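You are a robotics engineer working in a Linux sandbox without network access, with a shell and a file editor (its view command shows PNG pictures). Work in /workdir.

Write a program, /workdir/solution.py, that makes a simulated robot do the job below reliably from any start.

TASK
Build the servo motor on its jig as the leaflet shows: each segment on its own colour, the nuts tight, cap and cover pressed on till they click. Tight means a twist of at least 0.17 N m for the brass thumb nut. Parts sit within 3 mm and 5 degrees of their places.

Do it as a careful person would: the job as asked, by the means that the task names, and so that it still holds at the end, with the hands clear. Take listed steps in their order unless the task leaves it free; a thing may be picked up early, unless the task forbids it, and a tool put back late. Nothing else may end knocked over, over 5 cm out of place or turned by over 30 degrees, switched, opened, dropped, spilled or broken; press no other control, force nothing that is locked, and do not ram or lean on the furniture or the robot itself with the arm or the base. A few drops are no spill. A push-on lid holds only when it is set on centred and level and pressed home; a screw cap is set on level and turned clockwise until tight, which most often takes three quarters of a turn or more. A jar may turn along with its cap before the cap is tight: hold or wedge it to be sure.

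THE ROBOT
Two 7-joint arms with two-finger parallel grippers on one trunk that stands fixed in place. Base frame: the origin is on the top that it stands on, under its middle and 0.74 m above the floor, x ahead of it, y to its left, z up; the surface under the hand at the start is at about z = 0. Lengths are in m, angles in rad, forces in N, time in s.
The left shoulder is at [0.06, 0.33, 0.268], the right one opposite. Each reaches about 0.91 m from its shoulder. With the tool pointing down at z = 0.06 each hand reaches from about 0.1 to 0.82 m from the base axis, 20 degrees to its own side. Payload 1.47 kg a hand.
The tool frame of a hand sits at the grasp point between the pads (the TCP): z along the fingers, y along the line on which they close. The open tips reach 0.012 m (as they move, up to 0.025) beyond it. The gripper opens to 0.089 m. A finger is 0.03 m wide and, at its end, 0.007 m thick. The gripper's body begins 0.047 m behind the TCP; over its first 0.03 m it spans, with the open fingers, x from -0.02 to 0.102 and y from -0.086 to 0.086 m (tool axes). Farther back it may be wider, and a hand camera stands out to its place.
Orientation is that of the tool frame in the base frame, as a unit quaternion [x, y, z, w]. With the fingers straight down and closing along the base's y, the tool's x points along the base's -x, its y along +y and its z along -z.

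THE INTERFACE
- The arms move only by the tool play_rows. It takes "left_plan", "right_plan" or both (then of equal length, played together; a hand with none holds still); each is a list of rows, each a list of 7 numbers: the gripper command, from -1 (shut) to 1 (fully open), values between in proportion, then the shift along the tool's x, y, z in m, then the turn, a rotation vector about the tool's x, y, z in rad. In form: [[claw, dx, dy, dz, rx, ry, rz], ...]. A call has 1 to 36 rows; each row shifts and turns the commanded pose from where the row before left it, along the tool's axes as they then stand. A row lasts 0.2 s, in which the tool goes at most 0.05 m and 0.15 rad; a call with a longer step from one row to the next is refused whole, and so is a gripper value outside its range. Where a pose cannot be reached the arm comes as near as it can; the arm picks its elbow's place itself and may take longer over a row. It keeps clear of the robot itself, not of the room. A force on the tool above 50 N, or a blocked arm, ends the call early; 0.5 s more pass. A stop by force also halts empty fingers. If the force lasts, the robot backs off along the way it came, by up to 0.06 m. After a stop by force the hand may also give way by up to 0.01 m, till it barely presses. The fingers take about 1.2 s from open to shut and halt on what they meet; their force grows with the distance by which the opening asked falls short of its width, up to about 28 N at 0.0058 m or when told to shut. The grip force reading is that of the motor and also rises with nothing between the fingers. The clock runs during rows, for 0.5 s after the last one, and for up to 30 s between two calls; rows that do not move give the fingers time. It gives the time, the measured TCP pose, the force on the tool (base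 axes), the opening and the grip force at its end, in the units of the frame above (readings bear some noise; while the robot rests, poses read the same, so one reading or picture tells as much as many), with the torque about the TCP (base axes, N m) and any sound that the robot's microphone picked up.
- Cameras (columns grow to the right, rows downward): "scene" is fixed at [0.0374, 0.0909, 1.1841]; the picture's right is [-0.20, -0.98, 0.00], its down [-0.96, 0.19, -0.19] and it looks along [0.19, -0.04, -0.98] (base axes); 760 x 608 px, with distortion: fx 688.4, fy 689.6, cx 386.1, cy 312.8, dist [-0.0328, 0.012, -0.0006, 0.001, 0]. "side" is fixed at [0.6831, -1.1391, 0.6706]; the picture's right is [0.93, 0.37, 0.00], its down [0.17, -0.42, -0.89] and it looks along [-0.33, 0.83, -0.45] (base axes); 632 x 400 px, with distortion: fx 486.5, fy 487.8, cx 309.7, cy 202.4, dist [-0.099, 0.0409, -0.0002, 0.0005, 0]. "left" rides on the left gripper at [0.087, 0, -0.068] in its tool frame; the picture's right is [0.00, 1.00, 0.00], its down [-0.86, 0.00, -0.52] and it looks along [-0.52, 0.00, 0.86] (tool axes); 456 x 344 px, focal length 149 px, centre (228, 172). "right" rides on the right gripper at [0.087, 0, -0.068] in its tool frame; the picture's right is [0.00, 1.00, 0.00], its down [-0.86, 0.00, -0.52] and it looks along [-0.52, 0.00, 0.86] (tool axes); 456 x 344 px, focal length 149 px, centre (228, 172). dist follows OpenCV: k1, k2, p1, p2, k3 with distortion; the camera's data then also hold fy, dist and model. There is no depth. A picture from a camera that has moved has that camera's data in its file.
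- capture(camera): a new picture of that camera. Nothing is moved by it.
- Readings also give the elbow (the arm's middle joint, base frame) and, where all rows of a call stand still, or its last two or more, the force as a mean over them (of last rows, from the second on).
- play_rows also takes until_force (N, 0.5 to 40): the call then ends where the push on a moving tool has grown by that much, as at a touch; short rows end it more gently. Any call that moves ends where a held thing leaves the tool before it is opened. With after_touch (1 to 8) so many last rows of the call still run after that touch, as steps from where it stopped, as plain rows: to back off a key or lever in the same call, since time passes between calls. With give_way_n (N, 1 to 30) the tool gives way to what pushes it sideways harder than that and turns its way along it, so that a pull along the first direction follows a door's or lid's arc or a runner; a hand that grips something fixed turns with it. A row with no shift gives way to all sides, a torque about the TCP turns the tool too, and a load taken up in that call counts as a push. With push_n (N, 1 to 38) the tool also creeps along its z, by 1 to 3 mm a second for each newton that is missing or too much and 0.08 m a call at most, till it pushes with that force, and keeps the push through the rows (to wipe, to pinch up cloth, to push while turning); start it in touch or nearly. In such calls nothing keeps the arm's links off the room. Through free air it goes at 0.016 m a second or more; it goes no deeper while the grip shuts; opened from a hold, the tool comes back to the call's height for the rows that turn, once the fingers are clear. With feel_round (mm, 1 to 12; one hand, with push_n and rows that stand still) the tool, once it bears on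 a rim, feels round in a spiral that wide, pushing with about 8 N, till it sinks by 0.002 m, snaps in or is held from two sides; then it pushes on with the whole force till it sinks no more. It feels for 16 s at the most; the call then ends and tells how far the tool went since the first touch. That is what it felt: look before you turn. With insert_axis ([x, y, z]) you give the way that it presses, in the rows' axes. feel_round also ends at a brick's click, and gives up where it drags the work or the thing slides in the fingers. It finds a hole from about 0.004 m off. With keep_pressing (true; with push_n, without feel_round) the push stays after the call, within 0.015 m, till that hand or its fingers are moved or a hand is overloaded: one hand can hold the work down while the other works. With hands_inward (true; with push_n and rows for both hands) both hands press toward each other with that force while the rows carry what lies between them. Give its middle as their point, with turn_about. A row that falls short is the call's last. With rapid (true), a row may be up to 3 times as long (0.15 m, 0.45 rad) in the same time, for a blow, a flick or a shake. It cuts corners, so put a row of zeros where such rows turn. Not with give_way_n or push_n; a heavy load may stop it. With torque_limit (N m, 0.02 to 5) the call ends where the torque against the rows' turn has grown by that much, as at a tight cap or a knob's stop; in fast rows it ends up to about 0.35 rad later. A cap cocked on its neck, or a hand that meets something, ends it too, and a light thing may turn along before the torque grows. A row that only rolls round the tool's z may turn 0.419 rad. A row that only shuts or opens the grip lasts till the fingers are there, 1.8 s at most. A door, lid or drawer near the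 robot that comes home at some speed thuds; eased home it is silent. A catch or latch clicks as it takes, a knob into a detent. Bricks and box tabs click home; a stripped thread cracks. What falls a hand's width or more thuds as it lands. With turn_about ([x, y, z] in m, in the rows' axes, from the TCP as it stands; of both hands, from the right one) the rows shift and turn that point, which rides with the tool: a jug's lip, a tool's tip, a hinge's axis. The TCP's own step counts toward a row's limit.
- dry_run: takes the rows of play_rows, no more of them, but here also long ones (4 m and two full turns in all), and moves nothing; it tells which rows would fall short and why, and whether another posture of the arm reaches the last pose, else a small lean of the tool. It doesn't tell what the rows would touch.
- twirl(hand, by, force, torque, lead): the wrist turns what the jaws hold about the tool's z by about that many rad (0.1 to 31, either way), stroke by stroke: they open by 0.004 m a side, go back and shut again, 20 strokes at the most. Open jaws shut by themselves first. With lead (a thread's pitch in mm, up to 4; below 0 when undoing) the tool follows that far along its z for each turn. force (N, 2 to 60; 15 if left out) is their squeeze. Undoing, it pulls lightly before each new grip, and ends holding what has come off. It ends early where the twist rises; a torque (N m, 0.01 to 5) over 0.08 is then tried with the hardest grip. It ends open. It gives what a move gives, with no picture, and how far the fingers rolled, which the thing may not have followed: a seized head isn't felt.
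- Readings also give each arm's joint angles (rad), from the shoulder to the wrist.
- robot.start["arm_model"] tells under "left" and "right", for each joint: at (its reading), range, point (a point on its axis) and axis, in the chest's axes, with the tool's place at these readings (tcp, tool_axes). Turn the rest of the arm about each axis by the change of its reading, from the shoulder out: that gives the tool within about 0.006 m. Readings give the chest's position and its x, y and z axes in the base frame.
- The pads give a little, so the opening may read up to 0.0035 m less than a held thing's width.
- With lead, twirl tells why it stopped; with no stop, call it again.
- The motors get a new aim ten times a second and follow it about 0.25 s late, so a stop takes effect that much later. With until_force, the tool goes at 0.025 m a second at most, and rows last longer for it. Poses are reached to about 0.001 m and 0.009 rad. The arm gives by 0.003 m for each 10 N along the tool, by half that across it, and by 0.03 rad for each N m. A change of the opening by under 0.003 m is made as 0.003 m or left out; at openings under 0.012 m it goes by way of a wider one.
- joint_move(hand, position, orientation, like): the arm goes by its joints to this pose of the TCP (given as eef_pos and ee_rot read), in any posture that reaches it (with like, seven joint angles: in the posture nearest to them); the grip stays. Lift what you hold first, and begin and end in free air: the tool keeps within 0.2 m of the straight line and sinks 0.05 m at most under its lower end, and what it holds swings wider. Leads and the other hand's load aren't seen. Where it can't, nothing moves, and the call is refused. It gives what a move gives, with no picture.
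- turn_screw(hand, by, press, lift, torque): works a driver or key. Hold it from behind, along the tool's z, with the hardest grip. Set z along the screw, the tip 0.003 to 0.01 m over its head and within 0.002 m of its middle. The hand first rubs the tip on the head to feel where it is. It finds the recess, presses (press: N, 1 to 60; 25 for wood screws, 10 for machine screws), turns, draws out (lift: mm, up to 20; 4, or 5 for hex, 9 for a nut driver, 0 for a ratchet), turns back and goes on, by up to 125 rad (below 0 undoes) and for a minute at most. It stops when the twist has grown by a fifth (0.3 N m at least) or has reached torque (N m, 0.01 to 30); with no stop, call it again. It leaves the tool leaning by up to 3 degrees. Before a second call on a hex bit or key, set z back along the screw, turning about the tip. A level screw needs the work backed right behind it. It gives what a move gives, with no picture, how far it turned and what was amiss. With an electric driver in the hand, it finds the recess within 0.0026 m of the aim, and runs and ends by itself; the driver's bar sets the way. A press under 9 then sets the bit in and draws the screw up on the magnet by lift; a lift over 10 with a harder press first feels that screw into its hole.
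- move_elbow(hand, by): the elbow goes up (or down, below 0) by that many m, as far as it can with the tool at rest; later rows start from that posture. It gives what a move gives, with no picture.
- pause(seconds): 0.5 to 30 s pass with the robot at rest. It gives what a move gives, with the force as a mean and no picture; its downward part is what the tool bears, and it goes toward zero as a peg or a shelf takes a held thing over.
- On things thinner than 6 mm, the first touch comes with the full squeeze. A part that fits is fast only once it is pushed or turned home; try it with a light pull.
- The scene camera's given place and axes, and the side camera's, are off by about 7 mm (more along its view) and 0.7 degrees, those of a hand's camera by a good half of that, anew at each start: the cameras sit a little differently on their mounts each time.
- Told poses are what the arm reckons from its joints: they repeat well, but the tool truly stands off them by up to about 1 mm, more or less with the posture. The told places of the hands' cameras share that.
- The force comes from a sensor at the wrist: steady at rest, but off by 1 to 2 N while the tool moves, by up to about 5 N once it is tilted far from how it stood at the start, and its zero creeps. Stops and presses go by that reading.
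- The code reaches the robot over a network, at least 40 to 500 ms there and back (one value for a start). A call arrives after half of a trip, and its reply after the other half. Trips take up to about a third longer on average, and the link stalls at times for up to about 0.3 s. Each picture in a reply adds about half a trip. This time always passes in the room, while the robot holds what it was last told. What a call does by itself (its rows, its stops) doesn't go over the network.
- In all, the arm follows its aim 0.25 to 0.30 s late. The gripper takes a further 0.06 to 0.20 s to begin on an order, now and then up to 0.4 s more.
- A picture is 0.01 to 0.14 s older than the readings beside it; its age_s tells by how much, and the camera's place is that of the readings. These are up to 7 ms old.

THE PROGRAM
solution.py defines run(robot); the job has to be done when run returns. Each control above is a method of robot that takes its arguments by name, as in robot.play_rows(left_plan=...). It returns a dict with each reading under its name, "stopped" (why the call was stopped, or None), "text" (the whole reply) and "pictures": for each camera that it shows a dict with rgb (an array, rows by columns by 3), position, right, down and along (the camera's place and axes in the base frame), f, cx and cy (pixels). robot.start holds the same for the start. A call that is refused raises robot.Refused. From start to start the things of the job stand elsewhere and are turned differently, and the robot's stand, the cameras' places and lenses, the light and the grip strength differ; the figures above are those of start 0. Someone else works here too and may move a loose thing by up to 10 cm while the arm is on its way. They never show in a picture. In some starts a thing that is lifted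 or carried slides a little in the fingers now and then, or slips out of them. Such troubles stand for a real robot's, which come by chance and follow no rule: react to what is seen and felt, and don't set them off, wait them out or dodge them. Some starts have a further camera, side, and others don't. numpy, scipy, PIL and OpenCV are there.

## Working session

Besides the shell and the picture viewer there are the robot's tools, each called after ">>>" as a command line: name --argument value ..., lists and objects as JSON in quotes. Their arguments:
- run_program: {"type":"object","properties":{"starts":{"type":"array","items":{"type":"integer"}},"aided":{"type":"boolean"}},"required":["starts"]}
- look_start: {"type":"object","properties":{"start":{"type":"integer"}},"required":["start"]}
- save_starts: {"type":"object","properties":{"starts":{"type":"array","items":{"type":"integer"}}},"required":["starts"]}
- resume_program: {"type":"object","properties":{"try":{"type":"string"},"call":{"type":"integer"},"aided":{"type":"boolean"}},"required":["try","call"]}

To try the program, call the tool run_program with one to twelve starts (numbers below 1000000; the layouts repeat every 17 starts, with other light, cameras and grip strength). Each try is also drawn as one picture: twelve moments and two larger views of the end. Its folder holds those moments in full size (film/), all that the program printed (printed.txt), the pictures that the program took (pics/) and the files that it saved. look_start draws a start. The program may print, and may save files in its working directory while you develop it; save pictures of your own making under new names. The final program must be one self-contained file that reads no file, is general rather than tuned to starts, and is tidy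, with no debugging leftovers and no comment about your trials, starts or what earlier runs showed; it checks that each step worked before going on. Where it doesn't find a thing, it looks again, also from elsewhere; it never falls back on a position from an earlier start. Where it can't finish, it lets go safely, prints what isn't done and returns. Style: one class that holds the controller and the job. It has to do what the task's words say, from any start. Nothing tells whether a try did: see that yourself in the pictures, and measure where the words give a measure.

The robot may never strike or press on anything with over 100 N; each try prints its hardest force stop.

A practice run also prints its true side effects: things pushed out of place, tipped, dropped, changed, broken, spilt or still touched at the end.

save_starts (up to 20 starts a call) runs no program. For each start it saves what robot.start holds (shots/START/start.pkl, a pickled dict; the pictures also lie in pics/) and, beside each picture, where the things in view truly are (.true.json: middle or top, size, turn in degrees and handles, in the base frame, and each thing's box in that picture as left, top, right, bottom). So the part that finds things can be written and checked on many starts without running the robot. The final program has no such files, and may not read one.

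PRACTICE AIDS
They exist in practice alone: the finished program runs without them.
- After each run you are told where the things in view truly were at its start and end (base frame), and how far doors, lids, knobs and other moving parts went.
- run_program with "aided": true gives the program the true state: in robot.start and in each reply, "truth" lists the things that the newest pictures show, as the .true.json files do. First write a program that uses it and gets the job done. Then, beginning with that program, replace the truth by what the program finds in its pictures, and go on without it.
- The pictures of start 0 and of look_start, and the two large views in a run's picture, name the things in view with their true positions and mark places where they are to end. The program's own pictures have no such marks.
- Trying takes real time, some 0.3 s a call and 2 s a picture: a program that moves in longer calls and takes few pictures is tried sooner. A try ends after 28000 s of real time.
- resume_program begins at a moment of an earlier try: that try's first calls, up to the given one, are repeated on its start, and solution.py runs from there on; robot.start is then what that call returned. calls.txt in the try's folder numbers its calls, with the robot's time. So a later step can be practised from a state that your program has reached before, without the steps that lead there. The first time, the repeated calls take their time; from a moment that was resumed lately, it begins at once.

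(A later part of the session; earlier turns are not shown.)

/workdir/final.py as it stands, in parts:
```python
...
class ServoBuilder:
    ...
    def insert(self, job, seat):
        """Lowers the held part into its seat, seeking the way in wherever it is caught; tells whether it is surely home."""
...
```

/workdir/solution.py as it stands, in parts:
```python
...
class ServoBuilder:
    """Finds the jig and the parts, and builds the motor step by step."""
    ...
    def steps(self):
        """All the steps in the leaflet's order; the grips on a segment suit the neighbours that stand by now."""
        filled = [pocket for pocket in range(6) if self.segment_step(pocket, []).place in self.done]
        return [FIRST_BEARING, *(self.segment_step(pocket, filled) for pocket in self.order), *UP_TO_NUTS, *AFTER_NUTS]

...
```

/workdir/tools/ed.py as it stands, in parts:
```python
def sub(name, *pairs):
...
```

```bash
cd /workdir; cat src/f_job.py
```

```text
    # ------------------------------------------------------------ choosing a grip

    def seat_pose(self, hand, job, yaw):
        x, y, turned = self.jig[hand]
        return np.r_[(x, y) + turn(UP * turned)[:2, :2] @ job.at, turned + yaw]

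    def choose(self, parts, grips, seats, foot):
        """The cheapest way to take one of the parts and hold it at one of the seats (poses by hand), or None."""
        best = None
        for hold, part, hand in itertools.product(sorted(grips, key=lambda hold: hold.cost), parts, SIDES):
            if best and hold.cost > best.cost:
                break
            blocks = self.obstacles(without=part)
            take, turned = min((self.awkwardness(hand, *hold_pose(hold, part.pose + (0, 0, angle), part.foot), hold.width + 10 * MM, blocks), angle)
                               for angle in turns_of(part.model))
            if take + hold.cost >= (best.cost if best else np.inf):
                continue
            blocks = self.obstacles(without=part, motor=foot == 0)
            put, seat = min(((self.awkwardness(hand, *hold_pose(hold, seat, foot), hold.width + 6 * MM, blocks), seat) for seat in seats[hand]),
                            key=lambda option: option[0])
            cost = hold.cost + take + put + 0.2 * (hand != self.active)
            if cost < (best.cost if best else np.inf):
                best = Record(cost=cost, hand=hand, part=part, grip=hold, turned=turned, seat=seat)
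        return best

    def plan(self, parts, job):
        """The best way to bring one of the parts straight to its seat or, if the first lies wrong way up, to tip it where it is."""
        part = parts[0]
        if part.model is SHAPES[part.kind] and not part.inverted:
            return self.choose(parts, job.grips, {hand: [self.seat_pose(hand, job, yaw) for yaw in job.yaws] for hand in SIDES}, job.release)
        blocks, ways = self.obstacles(without=part), []
        blocks[POSTS:, 4] += 25 * MM * ramp(blocks[POSTS:, 5], 55 * MM, 90 * MM)
        for hand, hold, turned in itertools.product(SIDES, tipping_grips(part), turns_of(part.model)):
            seat = part.pose + (0, 0, turned)
            poses = [hold_pose(stage, seat) for stage in (hold, hold.then)]
            cost = sum(self.awkwardness(hand, *pose, hold.width + 10 * MM, blocks) for pose in poses) + 0.2 * (hand != self.active)
            cost += 2 * np.cos(seat[2] - self.wrist(hand, poses[0][0], pointing_down(0))[0]) ** 2
            ways.append((cost, poses, Record(cost=cost, hand=hand, part=part, grip=hold, turned=turned, seat=seat)))
        for cost, poses, way in sorted(ways, key=lambda option: option[0])[:6]:
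            if cost < np.inf and all(self.reaches(way.hand, *pose) for pose in poses):
                return way
        return None

    def free_spots(self, near, without=None):
        """Open places on the mat, well apart: a few that both arms reach and a few that suit one of them."""
        spots, chosen = GRID[::7, ::7].reshape(-1, 2), []
        reach = np.array([np.linalg.norm(spots - arm.shoulder[:2], axis=1) for arm in self.arms.values()])
        room = np.minimum(gaps_beside(self.obstacles(without), spots).min(1), self.room[tuple(cell_of(spots).T)][:, 0])
        merit = np.minimum(room, 0.13) - 0.1 * np.linalg.norm(spots - near, axis=1)
        for suitable in 3 * [(reach.min(0) > 0.25) & (reach.max(0) < 0.62)] + 3 * [abs(reach.min(0) - 0.38) < 0.1]:
            chosen.append(spots[np.argmax(merit - ~suitable)])
            merit -= 0.5 * (np.linalg.norm(spots - chosen[-1], axis=1) < 70 * MM)
        return [place for place in chosen if gaps_beside(self.obstacles(without), place).min() > 30 * MM] or chosen[:1]

    def plan_relay(self, parts, job):
        """A way to move one of the parts to an open place from which it can be brought to the jig, or None."""
        ways = []
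        for part in parts:
            home, foot, grips = part.pose, part.foot, bench_grips(part) + job.grips * bool(part.job)
            for place in self.free_spots(home[:2], part):
                options = []
                for yaw in np.arange(0, part.model.period or 0.1, 45 * DEG):
                    part.pose, part.foot = np.r_[place, yaw], 0
                    onward = self.plan([part], job)
                    options += [(onward.cost + 2.5 + 2 * norm(place - home[:2]), yaw)] if onward else []
                part.pose, part.foot = home, foot
                for cost, yaw in sorted(options)[:2]:
                    if cost < min((way.cost for way in ways), default=np.inf):
                        seats = [np.r_[place, yaw + angle] for angle in turns_of(part.model)]
                        way = self.choose([part], grips, dict.fromkeys(SIDES, seats), 0)
                        ways += [Record(**{**vars(way), 'cost': way.cost + cost})] if way else []
        return cheapest(ways)

    def plan_drag(self, part):
        """The best way to draw a part towards open mat with the fingertips on its top, or None."""
        blocks, ways = self.obstacles(without=part), []
        paths = part.pose[:2] + np.linspace(0, 60 * MM, 7)[:, None, None] * heading(ANY_YAW).T
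        room = np.minimum(gaps_beside(blocks[blocks[:, 5] > part.foot + MM], paths).min(2), self.room[..., 0][tuple(cell_of(paths).T)].T)
        openness = np.sqrt(np.clip(room / part.model.girth - 0.3, 0, 3)).sum(0) - 5 * abs(np.linalg.norm(paths[-1], axis=1) - 0.35)
        seat = np.r_[paths[-1, openness.argmax()], part.pose[2]]
        for hand, hold in itertools.product(SIDES, dragging_grips(part)):
            cost = max(self.awkwardness(hand, *hold_pose(hold, pose, part.foot), 0, blocks) for pose in (part.pose, seat))
            cost += hold.cost + 20 * (part.snags < 2) - 20 * (part.snags > 1)
            ways.append(Record(cost=cost, hand=hand, part=part, grip=hold, turned=0, seat=seat))
        return cheapest(way for way in ways if way.cost < np.inf)

    # ------------------------------------------------------------ taking and putting

    def come_down(self, hand, position, axes, spare=0, pace=4 * MM):
        """To a pose by way of the free air above it; tells whether it met something on the way down."""
        self.target = hand, position, axes
        if self.held:
            self.carry(position + UP * spare, axes)
            self.move(hand, np.minimum(self.hover(hand, position + UP * spare, axes, 8 * MM), self.aims[hand][0] + (1, 1, 0)))
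        else:
            self.travel(hand, self.hover(hand, position + UP * spare, axes), axes)
        return bool(self.glide(hand, position, pace=pace, until_force=6))

    def take(self, way):
        """Closes the fingers on a part whose exact pose is known."""
        hand, part, hold = way.hand, way.part, way.grip
        position, axes = hold_pose(hold, part.pose + (0, 0, way.turned), part.foot)
        self.set_opening(hand, hold.width + 10 * MM)
        lead_in = axes[:, 2] * 25 * MM * bool(hold.then)
        met = self.come_down(hand, position - lead_in, axes, 15 * MM * part.fallen, (4 - 1.5 * part.fallen) * MM)
        if met and part.fallen and not hold.then and self.height(hand) < position[2] + 0.35 * min(part.model.top, 20 * MM):
            self.rise(hand, self.height(hand) + 1.5 * MM)
        elif met or hold.then and self.glide(hand, position, pace=2.5 * MM, until_force=6):
            self.doubt(part, f'the fingers met something on their way to the {part.kind}')
        width = self.set_opening(hand, hold.width - 2 * MM if part.kind == 'seal' else 0)
        if abs(width - hold.width + MM) > 3.5 * MM:
            self.set_opening(hand, max(width, hold.width) + 8 * MM)
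            self.doubt(part, f'the fingers did not close on the {part.kind}')
        miss = (self.pose(hand)[0] - position) @ axes * (1, 0, 1)
        self.loose, part.seen_by, part.job, part.snags = others(self.loose, part), None, None, 0
        self.held = Record(hand=hand, part=part, sag=0, grip=Record(width=hold.width, axes=hold.axes, position=hold.position + hold.axes @ miss))

    def drag(self, way):
        """Sets the fingertips on a part and draws it to another place, where it has to be looked for."""
        hand, part = way.hand, way.part
        position, axes = hold_pose(way.grip, part.pose, part.foot)
        self.set_opening(hand, 0)
        if not self.come_down(hand, position - UP * 0.6 * part.model.blocks[0, 5], axes, 25 * MM, 2.5 * MM):
            self.lose(part, f'the {part.kind} is not to be felt where it was seen')
        here, shift = self.aims[hand][0], np.r_[way.seat[:2] - part.pose[:2], 0]
        self.follow(hand, [(here + share * shift, axes) for share in np.linspace(0, 1, 21)], push_n=5, until_force=15)
        self.mishaps.append(self.target)
        part.pose, part.lost, part.job = way.seat, True, None
        self.rise(hand)

    def foot_height(self):
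        return self.height(self.held.hand) - self.held.grip.position[2]

    def let_go(self, parts, seat, foot):
        """Opens the fingers a little and enters the part in a list at its new place."""
        held, self.held = self.held, None
        held.part.pose, held.part.foot = seat, foot
        parts.append(held.part)
        self.set_opening(held.hand, held.grip.width + 6 * MM)

    def put_down(self, seat):
        hand, hold = self.held.hand, self.held.grip
        if not self.come_down(hand, *hold_pose(hold, seat, 6 * MM)):
            self.lower(hand, hold.position[2] - 3 * MM, force=3, pace=1.5 * MM)
        self.let_go(self.loose, seat, 0)

    def tip(self, way):
        """Turns the part just taken a quarter turn about the line on which the fingers close."""
        position, axes = hold_pose(way.grip.then, way.seat, 25 * MM)
        self.rise(way.hand, self.height(way.hand) + 25 * MM)
        before = self.aims[way.hand]
        self.move(way.hand, position, axes)
        if norm(turn_between(self.pose(way.hand)[1], axes)) > 0.1:
            self.move(way.hand, *before)
            raise RuntimeError(f'the {way.hand} arm cannot turn the {way.part.kind} over')
        self.held.grip, way.part.model, way.part.inverted = way.grip.then, way.grip.model, False

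    def clear_hands(self):
        """Ends with empty hands in free air."""
        if self.held:
            hand, hold, self.held.sag, self.held.part.fallen = self.held.hand, self.held.grip, 15 * MM, True
            here, blocks, width = self.pose(hand)[0][:2], self.obstacles(), hold.width + 6 * MM
            seats = [np.r_[place, yaw] for place in self.free_spots(here) for yaw in ANY_YAW]
            self.put_down(min(seats, key=lambda seat: 3 * norm(seat[:2] - here) + self.awkwardness(hand, *hold_pose(hold, seat), width, blocks)))
        if self.active:
            self.rise(self.active)

    def best_way(self, parts, job):
        """What to do next with one of these parts; one that rests on or against the jig first goes to an open place."""
        first = parts[0]
        leaning = first.fallen and self.from_plate(placed(first.model.outline, first.pose)).min() < MM
        way = None if first.foot or leaning else self.plan(parts, job)
        if not way or way.cost > 7:
            way = cheapest([way, self.plan_relay(parts, job)])
        if not way or way.cost > 20 or way.part.snags > 1:
            way = cheapest([way, self.plan_drag(way.part if way else first)])
        if not way:
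            self.lose(first, f'no hand can take the {job.kind}')
        return way

    def checked_way(self, job):
        """The best way for this step, planned anew after a close look at the part; fallen parts come first."""
        parts = self.candidates(job.kind)
        self.review()
        way = self.best_way([part for part in parts if part.fallen][:1] or parts, job)
        for _ in range(3):
            if way.part.seen_by != way.hand:
                self.inspect(way.hand, way.part, yaw_of(hold_pose(way.grip, way.part.pose + (0, 0, way.turned))[1]))
                way = self.best_way([way.part], job)
        return way

    def fetch(self, job):
        """Ends holding a part for this step, after standing it up or moving it to an open place if need be; gives its seat."""
        for _ in range(9):
            way = self.checked_way(job)
            if not way.grip.width:
                self.drag(way)
                continue
            self.take(way)
            if norm(way.seat[:2] - self.seat_pose(way.hand, job, 0)[:2]) < MM:
                return way.seat
            if way.grip.then:
                self.tip(way)
            self.put_down(way.seat)
            self.rise(way.hand)
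        raise RuntimeError(f'no hand can bring the {job.kind} to the jig')

    # ------------------------------------------------------------ fitting

    def insert(self, job, seat):
        """Lowers the held part into its seat, seeking the way in wherever it is caught; tells whether it is surely home."""
        hand, hold = self.held.hand, self.held.grip
        position, axes = hold_pose(hold, seat, job.release)
        touched = self.come_down(hand, *hold_pose(hold, seat, job.entry + 4 * MM), spare=4 * MM)
        beyond = 3.5 * MM if job.release == job.foot or job.kind == 'nut' else 0
        level, centre, tries, self.clicked = np.inf, seat, 0, False
        while True:
            touched = touched or self.lower(hand, position[2] - beyond, *((4, 1.8 * MM) if job.probes is None else (2.5, 1.2 * MM)))
            if job.kind == 'shield' and 1.5 * MM < self.foot_height() - job.release < 7 * MM:
                self.lower(hand, position[2] - beyond, 7, 1.2 * MM)
            foot = self.foot_height()
            if job.kind == 'nut' and foot < job.release - 3 * MM:
                raise RuntimeError('the nut does not catch its thread')
            if foot < job.release + 1.5 * MM:
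                return touched and job.release == job.foot
            print('caught', job.kind, round(foot / MM, 1))
            if foot < level - 2 * MM:
                level, centre, tries = foot, seat, 0
                if job.kind.endswith('segment') and job.probes is PROBES and self.hemmed_in(hand, seat[2]):
                    return False
            if foot > job.entry + 3 * MM or tries == (2 if job.probes is None else len(job.probes)):
                break
            if job.probes is None:
                self.follow(hand, [self.aims[hand]] * 3, push_n=6, feel_round=4, insert_axis=np.round(-UP @ axes, 3).tolist())
                if norm(self.pose(hand)[0][:2] - position[:2]) > 4.5 * MM:
                    raise RuntimeError(f'the {job.kind} slid off its place')
            else:
                seat = centre + turn(UP * centre[2]) @ job.probes[tries]
                self.rise(hand, self.height(hand) + 2.5 * MM)
                self.glide(hand, *hold_pose(hold, seat, self.aims[hand][0][2] - hold.position[2]), pace=1.5 * MM, until_force=3)
            touched, tries = False, tries + 1
        if foot < min(job.release + 6 * MM, job.entry - 3 * MM):
            return False
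        raise RuntimeError(f'the {job.kind} does not go into its place')

    def hemmed_in(self, hand, yaw):
        """Whether something keeps the held part from moving in this direction, as the wall of its pocket does."""
        here = self.aims[hand][0] + UP * 3 * MM
        self.glide(hand, here, pace=2 * MM)
        blocked = self.glide(hand, here + 4 * MM * heading3(yaw), pace=0.8 * MM, until_force=3.5)
        self.glide(hand, here, pace=2 * MM)
        return bool(blocked)

    def press(self, hand, forces):
        """Pushes down harder and harder; tells whether something clicked home."""
        for force in forces:
            if not self.clicked:
                self.lower(hand, self.height(hand) - 4 * MM - force * 0.4 * MM, force, pace=1.3 * MM)
        return self.clicked

    def easiest(self, job, holds, foot, without):
        """Of these ways to have the fingers on a fitted part, the best: its hand, the hold, and the tool's position and axes."""
        def cost(hand, hold, position, axes):
            change = 0.2 * norm(turn_between(self.pose(hand)[1], axes)) + (hand != self.active)
            return hold.cost + change + self.awkwardness(hand, position, axes, hold.width, blocks)

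        blocks = self.obstacles(without)
        return min(((hand, hold, *hold_pose(hold, self.seat_pose(hand, job, yaw), foot)) for hand in SIDES for hold in holds for yaw in job.yaws),
                   key=lambda option: cost(*option))

    def check(self, job, part):
        """Feels for the top of a part that should be in its place, and presses it home where it needs that."""
        self.clear_hands()
        hand, touch, position, axes = self.easiest(job, job.touches, job.foot, part)
        self.set_opening(hand, touch.width)
        if not self.come_down(hand, position + UP * 5 * MM, axes, spare=job.entry - job.foot):
            self.lower(hand, position[2] - 4 * MM)
        above = self.height(hand) - position[2]
        print('felt', job.kind, round(above / MM, 1))
        if job.clicks and -2 * MM < above < 4 * MM:
            self.press(hand, (15, 28, 40))
            print('pressed', self.clicked, round((self.height(hand) - position[2]) / MM, 1))
        elif 1.5 * MM < above < job.release - job.foot + 4 * MM:
            self.lower(hand, position[2] - 8 * MM, 12, MM)
            self.rise(hand, self.height(hand) + 5 * MM)
            self.lower(hand, position[2] - 4 * MM)
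            above = self.height(hand) - position[2]
            print('pressed', round(above / MM, 1))
        if not self.clicked if job.clicks else abs(above) > 2 * MM:
            self.unbuild(part, job.foot + above, lost=bool(above < -2 * MM))
            raise RuntimeError(f'the {job.kind} is not in its place')

    def fit(self, job):
        """One try at one step; a part that may be in its place already, from an earlier try or by a fall, is only felt for."""
        seat, home = self.seat_pose(self.active, job, job.yaws[0]), False
        part = next((part for part in self.built + [part for part in self.loose if part.lost] if part.kind == job.kind
                     and part.foot > job.foot - 2 * MM and norm(part.pose[:2] - seat[:2]) < 12 * MM), None)
        if part:
            self.loose, self.built = others(self.loose, part), others(self.built, part) + [part]
            part.model, part.pose, part.foot, part.lost = SHAPES[job.kind], seat, job.foot, False
        else:
            seat = self.fetch(job)
            hand, part = self.held.hand, self.held.part
            home = self.insert(job, seat)
            if job.clicks:
                home = self.press(hand, (10, 20))
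            self.let_go(self.built, seat, job.foot)
        part.job = job
        if job.kind == 'nut':
            self.spin(part, 31, 0.07, job.release)
        if not home:
            self.check(job, part)
        self.done.add(job.place)

    def spin(self, nut, angle, torque, foot):
        """Turns a nut clockwise by so much, or until it takes this twist; gives how far it turned if it did, else None."""
        hand, _, position, axes = self.easiest(nut.job, [grip(34, 6.5)], foot, nut)
        if norm((self.pose(self.active)[0] - position) * (1, 1, 0.4)) < 2 * MM:
            hand = self.active
        else:
            self.rise(self.active)
            self.set_opening(hand, 34 * MM)
            self.come_down(hand, position, axes)
        turned = 0
        while angle - turned > 0.5:
            stopped = self.note(hand, self.robot.twirl(hand=hand, by=angle - turned, torque=torque, lead=1.0))
            self.opening[hand] = self.width(hand)
            turned += abs(self.now['fingers rolled'])
            if 'twist' in stopped or 'too hard' in stopped:
                return turned
            if 'nothing' in stopped or self.now['fingers rolled'] == 0:
                break
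        return None

    def tighten(self):
        """Runs the nuts down onto the shield, then tightens them in turn until none of them gives any more."""
        nuts = [part for part in self.built if part.kind == 'nut']
        for nut in nuts:
            self.spin(nut, 25, 0.07, 106 * MM)
        for _ in range(4):
            turns = [self.spin(nut, 12, 0.22, 105 * MM) for nut in nuts]
            if None not in turns and max(turns) < 1:
                break
        if None in turns:
            raise RuntimeError('a nut does not come tight')
        self.tight = True

    # ------------------------------------------------------------ the job

    def segment_step(self, pocket, filled):
        grips = segment_grips((pocket - 1) % 6 in filled, (pocket + 1) % 6 in filled, 1 if pocket % 2 else -1)
        touches = [grip(0, 51, yaw, at=(3, 0)) for yaw in (np.pi / 2, -np.pi / 2)]
        return step(self.colours[pocket] + ' segment', grips, touches, 28, 34, 32 * heading(POCKETS[pocket]), POCKETS[pocket:pocket + 1],
                    probes=NEAR if len(filled) == 5 else PROBES)

    def order_segments(self):
        """Puts the pockets in turn round the jig, ending at the one whose segment is easiest to hold aslant."""
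        def cost(pocket):
            job = self.segment_step(pocket, range(6))
            way = self.plan(self.candidates(job.kind), job)
            return way.cost if way else np.inf

        last = min(range(6), key=cost)
        self.order = [(last + 1 + k) % 6 for k in range(6)]

    def steps(self):
        """All the steps in the leaflet's order; the grips on a segment suit the neighbours that stand by now."""
        filled = [pocket for pocket in range(6) if self.segment_step(pocket, []).place in self.done]
        return [FIRST_BEARING, *(self.segment_step(pocket, filled) for pocket in self.order), *UP_TO_NUTS, *AFTER_NUTS]

    def advance(self, count):
        """Does those of the first so many steps that are not done, or have been undone since."""
        for index in range(count):
            job = self.steps()[index]
            if job.place not in self.done:
                self.clear_hands()
                self.fit(job)

    def do(self, action, *arguments, tries=20):
        """Tries a step until it has worked, shunning the poses at which something went wrong."""
        self.mishaps, self.misses, self.target = [], [], None
        for attempt in range(tries, 0, -1):
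            try:
                self.clear_hands()
                return action(*arguments)
            except (RuntimeError, self.robot.Refused) as trouble:
                print(trouble)
                self.mishaps += [self.target] * bool(self.target)
                self.shaken |= bool(self.built and self.active and self.from_plate(self.pose(self.active)[0]) < 60 * MM)
                self.target = None
                if attempt == 1:
                    raise

    def build(self):
        """The whole job in the leaflet's order."""
        self.do(self.get_bearings)
        self.do(self.order_segments)
        for count in range(1, len(self.steps()) + 1):
            self.do(self.advance, count)
            if count == len(self.steps()) - len(AFTER_NUTS):
                self.do(self.tighten, tries=3)

    def run(self):
        try:
            self.build()
        except (RuntimeError, self.robot.Refused):
            missing = [kind for kind, model in SHAPES.items() if kind != 'stand' and sum(part.kind == kind for part in self.built) < model.count]
            print('Not done:', ', '.join(missing + ['tightening the nuts'] * (not self.tight)))
        try:
            self.do(lambda: self.active and self.park(self.active))
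        except (RuntimeError, self.robot.Refused):
            print('The hand could not be moved clear.')


def run(robot):
    ServoBuilder(robot).run()
```

```bash
cd /workdir; python3 - <<'E'
import sys; sys.path.insert(0,'/workdir/tools')
from ed import sub
sub('c', "place=(*at, foot))", "place=(kind, *at, foot))")
E
python3 tools/build.py && cp final.py solution.py; sed -n 185,260p src/c_hand.py
```

```text
1693 lines
    weights, *ends = np.hstack(links)
    graph = csr_matrix((weights, np.array(ends, int)), (costs.size, costs.size))
    onward = dijkstra(graph, directed=False, indices=index[tuple(goal)], return_predecessors=True)[1]
    path = [index[tuple(start)]]
    while onward[path[-1]] >= 0:
        path.append(onward[path[-1]])
    return np.transpose(np.unravel_index(path, costs.shape))


def step(kind, grips, touches, foot, entry, at=(0, 0), yaws=ANY_YAW, release=None, clicks=False, probes=None):
    """One part's way onto the jig (mm, jig frame).

    Its foot may first meet the jig at `entry` and ends at `foot`; where the hand cannot take it that far, it is let go
    at `release`. `touches` are the ways to set the fingertips on its top once it is there. A large part that is caught
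    is tried at its `probes` (shifts and turns); a small one feels its way in.
    """
    return Record(kind=kind, grips=grips, touches=touches, foot=foot * MM, entry=entry * MM, at=np.array(at) * MM, yaws=yaws,
                  release=(release or foot) * MM, clicks=clicks, probes=probes, place=(kind, *at, foot))


def near_rods(*degrees):
    return (RODS[:, None] + np.array(degrees) * DEG).ravel()


NEAR = np.c_[circle(1.1, 0, 6)[[0, 3, 1, 4, 2, 5], 1::-1], np.zeros(6)]
PROBES = np.vstack([NEAR, np.c_[circle(2.1, 0, 10)[[0, 5, 1, 6, 9, 4, 2, 7, 8, 3], 1::-1], np.zeros(10)]])
TURNING_PROBES = np.vstack([[(0, 0, DEG), (0, 0, -DEG)], NEAR, NEAR + (0, 0, DEG), NEAR - (0, 0, DEG), PROBES[6:]])
FIRST_BEARING = step('bearing', grips_across(32, 5, shifts=(0, 4, -4)), [grip(0, 10)], 28, 34, yaws=near_rods(165, 180, 195), release=30)
UP_TO_NUTS = [
    step('ring', grips_across(80, 2, shifts=(0,)), [grip(52, 10)], 75, 79, yaws=near_rods(0, 60), probes=PROBES),
    step('rotor', grips_across(12, 78, shifts=(0,)), [grip(0, 139)], 29, 85, probes=PROBES),
    step('housing', grips_across(7, 51, (0, np.pi), (0,), (0,), (0, 43.3)), [grip(0, 68, yaw, at=(0, 43.3)) for yaw in (np.pi / 2, -np.pi / 2)],
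         28, 85, yaws=near_rods(-50, -30, -10), release=63, probes=PROBES),
    step('bearing', grips_across(32, 2), [grip(19, 10)], 92, 168, release=98),
    step('shield', grips_across(38.7, 17, ANY_YAW[:8], shifts=(0,)), grips_across(28, 27, ANY_YAW[:8], (0,), (0,)), 92, 168,
         yaws=RODS, probes=TURNING_PROBES),
    *(step('nut', grips_across(24, 5.5, shifts=(0, 4, -4)), [grip(0, 14)], 106.5, 117, 54 * heading(rod),
           rod + np.array([0, 20, -20, 180, 200, 160]) * DEG, release=111.5) for rod in RODS),
]
AFTER_NUTS = [
    step('seal', grips_across(26, 4), [grip(16, 10)], 114, 168, release=120.5),
    step('spacer', grips_across(18, 3), [grip(12, 10)], 126, 168),
    step('pulley', grips_across(34.8, 8), [grip(19, 22)], 136, 168),
    step('cover', [grip(40, 5, tilt=-0.2), grip(40, 5, shift=-10)], [grip(0, 14, shift=-11)], 33.6, 40, (-67.3, 0), (0,), clicks=True),
    step('cap', grips_across(15.6, 5), [grip(0, 14)], 160, 168, clicks=True),
]
```

```bash
cd /workdir; cat src/e_look.py
```

```text
    # ------------------------------------------------------------ looking

    def look(self, hand):
        return make_view(self.robot.capture(camera=hand)['pictures'][hand], self.mounts[hand])

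    def map_room(self, heights):
        """Keeps, for each height level, how far each cell is from anything fixed that reaches it."""
        heights = cv2.morphologyEx(cv2.morphologyEx(heights, cv2.MORPH_OPEN, np.ones((3, 3))), cv2.MORPH_CLOSE, np.ones((7, 7)))
        self.room = np.dstack([CELL * cv2.distanceTransform((heights < level - 15 * MM).astype('u1'), cv2.DIST_L2, 3) for level in LEVELS])

    def survey(self):
        """Pictures of the whole bench from above everything that stands on it."""
        views = []
        for hand in SIDES:
            for radius, bearing in SURVEY:
                self.travel(hand, *self.polar_pose(hand, radius, bearing, 0.34))
                views.append(self.look(hand))
        return views

    def views_round(self, hand, xy, stations, back=35 * MM):
        """Pictures of a place with the camera so far back from it; a station is a turn away from the easiest yaw, and a height."""
        views, bearing = [], self.wrist(hand, np.r_[xy, 0], pointing_down(0))[0]
        for away, z in stations:
            axes = pointing_down(bearing + np.pi + away)
            position = self.within_reach(hand, np.r_[xy, z] + axes[:, 0] * (back - CAMERA[0]), axes, z)
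            while position[2] < 0.34 and min(self.gap(position + self.body(hand) @ axes.T, self.obstacles())) < 20 * MM:
                position = self.within_reach(hand, position, axes, position[2] + 20 * MM)
            if self.strain(hand, position, axes, -10 * MM) < np.inf:
                with suppress(self.robot.Refused):
                    self.travel(hand, position, axes)
                    views.append(self.look(hand))
        return views

    def views_near(self, xy):
        """Pictures of a place from all round, by the arm that suits it best and, if that gets too few, by the other."""
        views = []
        for hand in sorted(SIDES, key=lambda hand: abs(norm(xy - self.arms[hand].shoulder[:2]) - 0.37)):
            if len(views) < 3:
                views += self.views_round(hand, xy, ((0, 0.3), (-0.8, 0.2), (-2.2, 0.2), (0.8, 0.2), (2.2, 0.2)), 55 * MM)
        return views

    def calibrate(self, hand, guess):
        """Finds the camera's mount and the jig's pose, as this arm reckons it, from close pictures of the jig."""
        views = self.views_round(hand, guess[:2], ((0, 0.27), (-0.7, 0.18), (-2.1, 0.18), (0.7, 0.18), (2.1, 0.18)))
        if not views:
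            raise RuntimeError(f'the {hand} arm does not reach the jig')
        numbers, agreement = fit_edges(views, JIG_RIMS, guess, [5 * MM, 5 * MM, 2 * DEG] + [4 * MM] * 3 + [0.007] * 3,
                                       (8, 6, 4, 3, 2, 2), JIG_TABS)
        if agreement < 0.45 or norm(numbers[3:6]) > 25 * MM:
            raise RuntimeError(f'the {hand} camera did not make out the jig')
        self.jig[hand], self.mounts[hand][:] = numbers[:3], numbers[3:9]
        return views

    def read_colours(self, views):
        """The colour of each pocket: the two of each colour that suit the pictures best."""
        spots = np.vstack([circle(3, 28, 6, (31, 0)), circle(2.5, 12, 4, (55, 0))])
        spots = placed(around(spots, POCKETS), next(iter(self.jig.values()))).reshape(len(POCKETS), -1, 5)
        votes = {colour: sum(sample(likeness(view.raw, colour), project(view, spots)).mean(1) for view in views) for colour in COLOURS}
        return max(set(itertools.permutations(COLOURS * 2)), key=lambda order: sum(votes[colour][k] for k, colour in enumerate(order)))

    def off_fixtures(self):
        """The cells in which a loose part can stand."""
        return (tops_near(self.obstacles()[:2 * POSTS], GRID, 3 * MM) == 0) & (self.from_plate(GRID) > 3 * MM)

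    def get_bearings(self):
        """Finds the jig, its colours, the parts and the fixed things round them."""
        self.map_room(np.zeros(CELLS, 'f4'))
        for hand in SIDES:
            self.move(hand, np.r_[self.pose(hand)[0][:2], 0.36])
        self.park('right')
        views = self.survey()
        found = sightings(views, JIG, np.ones(CELLS, bool), most=4)
        if not found or found[0][0] < 0.07:
            raise RuntimeError('the jig is not to be seen')
        self.map_room(carve(views))
        close = [view for hand in ('right', 'left') for view in self.calibrate(hand, found[0][1])]
        self.colours = self.read_colours(close)
        heights = carve(views + close)
        self.map_room(cv2.morphologyEx(heights, cv2.MORPH_OPEN, cv2.getStructuringElement(cv2.MORPH_ELLIPSE, (35, 35))))
        self.take_stock(views + close, np.ones(CELLS, bool), 0.05)
        self.background = blank_out(views + close, [part for part in self.loose if part.kind != 'stand'])
        heights[tops_near(self.obstacles()[2 * POSTS:], GRID, 20 * MM) > 0] = 0
        self.map_room(heights)

    def ledges(self):
        """The surfaces of the jig, the motor and the stand on which a part could come to rest: their cells by their heights."""
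        stands = [blocks_at(part.model, part.pose) for part in self.loose if part.kind == 'stand']
        blocks = np.vstack([self.obstacles(loose=False)[2 * POSTS:], *stands])
        tops = tops_near(blocks[blocks[:, 3] + blocks[:, 4] > 15 * MM], GRID, 6 * MM)
        return {float(top): tops == top for top in np.unique(tops)[1:]}

    def credit(self, thing):
        """The score of something that was spotted, less what speaks against it; what was there all along is no lost part."""
        score = thing.score * 0.7 ** sum(thing.kind == kind and norm(thing.pose[:2] - place) < 12 * MM for kind, place in self.misses)
        if thing.fallen and score > 0.1:
            score -= 0.8 * settle(seen_from(self.background, thing.foot), thing.model, thing.pose[:2], cluttered=True)[1]
        if self.from_plate(thing.pose) > 30 * MM:
            score *= 0.5 + ramp(self.room[tuple(cell_of(thing.pose))][0], 0, 18 * MM) / 2
        return score * (1 - ramp(thing.foot, 0, 80 * MM) / 2)

    def take_stock(self, views, region, least):
        """Brings the list of loose parts up to date within a region of the bench; lost ones may also lie on their side or on the jig."""
        in_doubt = [part for part in self.loose if part.lost or region[tuple(cell_of(part.pose))] and not part.fallen
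                    and match(views, part.model, part.pose[None], cluttered=True)[0] < 0.15]
        settled = [part for part in self.loose + self.built if not any(part is other for other in in_doubt)]
        wanted = {kind: model.count - sum(part.kind == kind for part in settled) for kind, model in SHAPES.items()}
        lost, spotted = {part.kind for part in self.loose if part.lost}, []
        for foot, cells in [(0, self.off_fixtures()), *self.ledges().items()]:
            rest = blank_out(views, [part for part in settled if part.foot + part.model.top > foot + 5 * MM or part.kind in lost
                                     or not part.foot and part.kind != 'stand'])
            for kind in lost if foot else filter(wanted.get, wanted):
                spotted += spot(rest, kind, cells & region, foot, kind in lost)
        for thing in spotted:
            thing.score = self.credit(thing)
        for thing in recognise([thing for thing in spotted if thing.score > least], wanted):
            known = [part for part in in_doubt if part.kind == thing.kind]
            if known:
                old = min(known, key=lambda part: norm(part.pose[:2] - thing.pose[:2]))
                in_doubt, self.loose = others(in_doubt, old), others(self.loose, old)
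                thing.fallen = old.lost or thing.model is not SHAPES[thing.kind]
            self.loose.append(thing)

    def candidates(self, kind):
        """The loose parts of a kind. Lost parts are looked for round their last place, and everywhere if none of this kind is left."""
        def known():
            return [part for part in self.loose if part.kind == kind and not part.lost]

        for place in [part.pose[:2] for part in self.loose if part.lost and part.kind == kind]:
            self.take_stock(self.views_near(place), np.linalg.norm(GRID - place, axis=2) < 0.25, 0.25)
        if not known():
            self.take_stock(self.survey() + self.views_near(self.jig['left'][:2]), np.ones(CELLS, bool), 0.05)
        if not known():
            raise RuntimeError(f'the {kind} is not to be seen')
        return known()

    def review(self):
        """After trouble at the jig, once nothing lies on top of the motor: looks whether its segments or its ring are still in place."""
        if not self.shaken or any(part.foot > 40 * MM and not part.lost for part in self.loose):
            return
        self.shaken, layer = False, self.built[-1].kind.split()[-1] if self.built else None
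        if layer in ('segment', 'ring'):
            views = self.views_near(self.jig['left'][:2])
            gone = [part for part in self.built if part.kind.endswith(layer) and presence(views, part) < 0.45]
            for part in gone:
                self.unbuild(part, 0, lost=True)
            if gone:
                raise RuntimeError(f'the {gone[0].kind} has been knocked out of its place')

    def unbuild(self, part, foot, lost):
        """Enters a part that has turned out not to be in its place among the loose ones again."""
        self.built = others(self.built, part)
        self.done.discard(part.job.place)
        part.foot, part.lost, part.fallen = foot, lost, True
        self.loose.append(part)

    def station_over(self, hand, part, yaw):
        """A pose with the camera close above a part, or as nearly as the arm can, and the tool near this yaw."""
        top, radius, blocks, wishes, stations = part.foot + part.model.top, part.model.radius, self.obstacles(), [], []
        for away, share, tilt in itertools.product((0, 0.8, -0.8, 1.6, -1.6, 2.4, -2.4), (1, 0.5, 0, -0.5), (0, -0.25, 0.25, -0.45)):
            axes = pointing_down(yaw + away, tilt)
            place = part.pose[:2] + (axes[:, 0] * max(0, radius / 2 - 12 * MM) - share * axes @ CAMERA)[:2]
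            positions = np.array([(*place, z) for z in top + np.arange(55, 200, 10) * MM])
            x, _, z = ((np.r_[part.pose[:2], top] - positions) @ axes - CAMERA).T
            for position in positions[(np.arctan2(-x - radius, z) > -17 * DEG) & (np.arctan2(radius - x, z) < 36 * DEG)][:1]:
                wishes.append((0.3 * abs(away) + 3 * (1 - share) + 4 * abs(tilt) + self.strain(hand, position, axes, 20 * MM) / 2, position, axes))
        for cost, position, axes in sorted(wishes, key=lambda wish: wish[0]):
            if stations and cost > min(station[0] for station in stations) - 15 * 55 * MM:
                break
            position = self.hover(hand, position, axes)
            to_room = self.gap(position + self.body(hand) @ axes.T, blocks)[1]
            stations.append((cost + 15 * (position[2] - top) + 10 * ramp(to_room, 25 * MM, 0) + self.strain(hand, position, axes, 0) / 2, position, axes))
        return min(stations, key=lambda station: station[0])[1:]

    def inspect(self, hand, part, yaw):
        """Looks at a part closely and gives it its exact pose and, after a fall, which way up it is."""
        self.travel(hand, *self.station_over(hand, part, yaw))
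        views, fits = seen_from([self.look(hand)], part.foot), []
        for model in attitudes(part.kind, True):
            pose, score = settle(views, model, part.pose[:2], cluttered=True)
            pose = true_to_shading(views[0], pose) if model is SHAPES['cap'].lying else pose
            belief = 1 if part.fallen or model is part.model else 0.45
            for flip in (0, np.pi) if model.period > np.pi and part.kind != 'rotor' else (0,):
                spread = 3 * MM, 3 * MM, 10 * DEG * bool(model.period)
                numbers, agreement = fit_edges(views, model.rims, pose + (0, 0, flip), spread, (4, 3, 2, 1.5), swell=0.5)
                merit = belief * score * (agreement + 0.02 * np.cos(numbers[2] - part.pose[2]))
                fits.append((merit, score, agreement, model, numbers[:3] if agreement > 0.25 else pose))
        _, score, agreement, model, pose = max(fits, key=lambda fit: fit[0])
        if score > (0.2 if agreement > 0.25 else 0.45):
            part.model, part.pose, part.seen_by, part.fallen = model, pose, hand, part.fallen or model is not part.model
            part.inverted = part.fallen and shows_underside(views[0], part)
        elif part.job:
            part.seen_by = hand
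        else:
            self.lose(part, f'the {part.kind} is no longer where it was seen')

    def doubt(self, part, trouble):
        """Notes that a part could not be taken; it may have moved or may lie askew."""
        part.snags, part.seen_by, part.fallen = part.snags + 1 + part.fallen, None, True
        raise RuntimeError(trouble)

    def lose(self, part, trouble):
        part.lost, part.job = True, None
        self.misses.append((part.kind, part.pose[:2]))
        raise RuntimeError(trouble)
```

```bash
cd /workdir; python3 - <<'E'
import importlib.util
spec=importlib.util.spec_from_file_location('s','solution.py'); m=importlib.util.module_from_spec(spec); spec.loader.exec_module(m)
b=m.ServoBuilder.__new__(m.ServoBuilder)
b.done=set(); b.order=list(range(6)); b.colours=['red','red','blue','blue','yellow','yellow']
st=b.steps()
print(len(st), len({s.place for s in st}))
for s in st: print(s.place)
E
ls runs 2>/dev/null | tail -3; ls
```

```text
20 20
('bearing', 0, 0, 28)
('red segment', np.float64(27.71281292110204), np.float64(15.999999999999998), 28)
('red segment', np.float64(1.959434878635765e-15), np.float64(32.0), 28)
('blue segment', np.float64(-27.71281292110204), np.float64(15.999999999999998), 28)
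('blue segment', np.float64(-27.712812921102035), np.float64(-16.000000000000004), 28)
('yellow segment', np.float64(-5.878304635907295e-15), np.float64(-32.0), 28)
('yellow segment', np.float64(27.712812921102028), np.float64(-16.000000000000014), 28)
('ring', 0, 0, 75)
('rotor', 0, 0, 29)
('housing', 0, 0, 28)
('bearing', 0, 0, 92)
('shield', 0, 0, 92)
('nut', np.float64(54.0), np.float64(0.0), 106.5)
('nut', np.float64(-26.99999999999999), np.float64(46.76537180435969), 106.5)
('nut', np.float64(-27.000000000000025), np.float64(-46.765371804359674), 106.5)
('seal', 0, 0, 114)
('spacer', 0, 0, 126)
('pulley', 0, 0, 136)
('cover', -67.3, 0, 33.6)
('cap', 0, 0, 160)
060_start7009
060_start7010
060_start7011
__pycache__
final.py
job.py
pics
runs
shots
solution.py
src
src_v1
src_v2
src_v3
src_v4
src_v5
src_v6
src_v7
src_v8
src_v9
start0
tools
v
```

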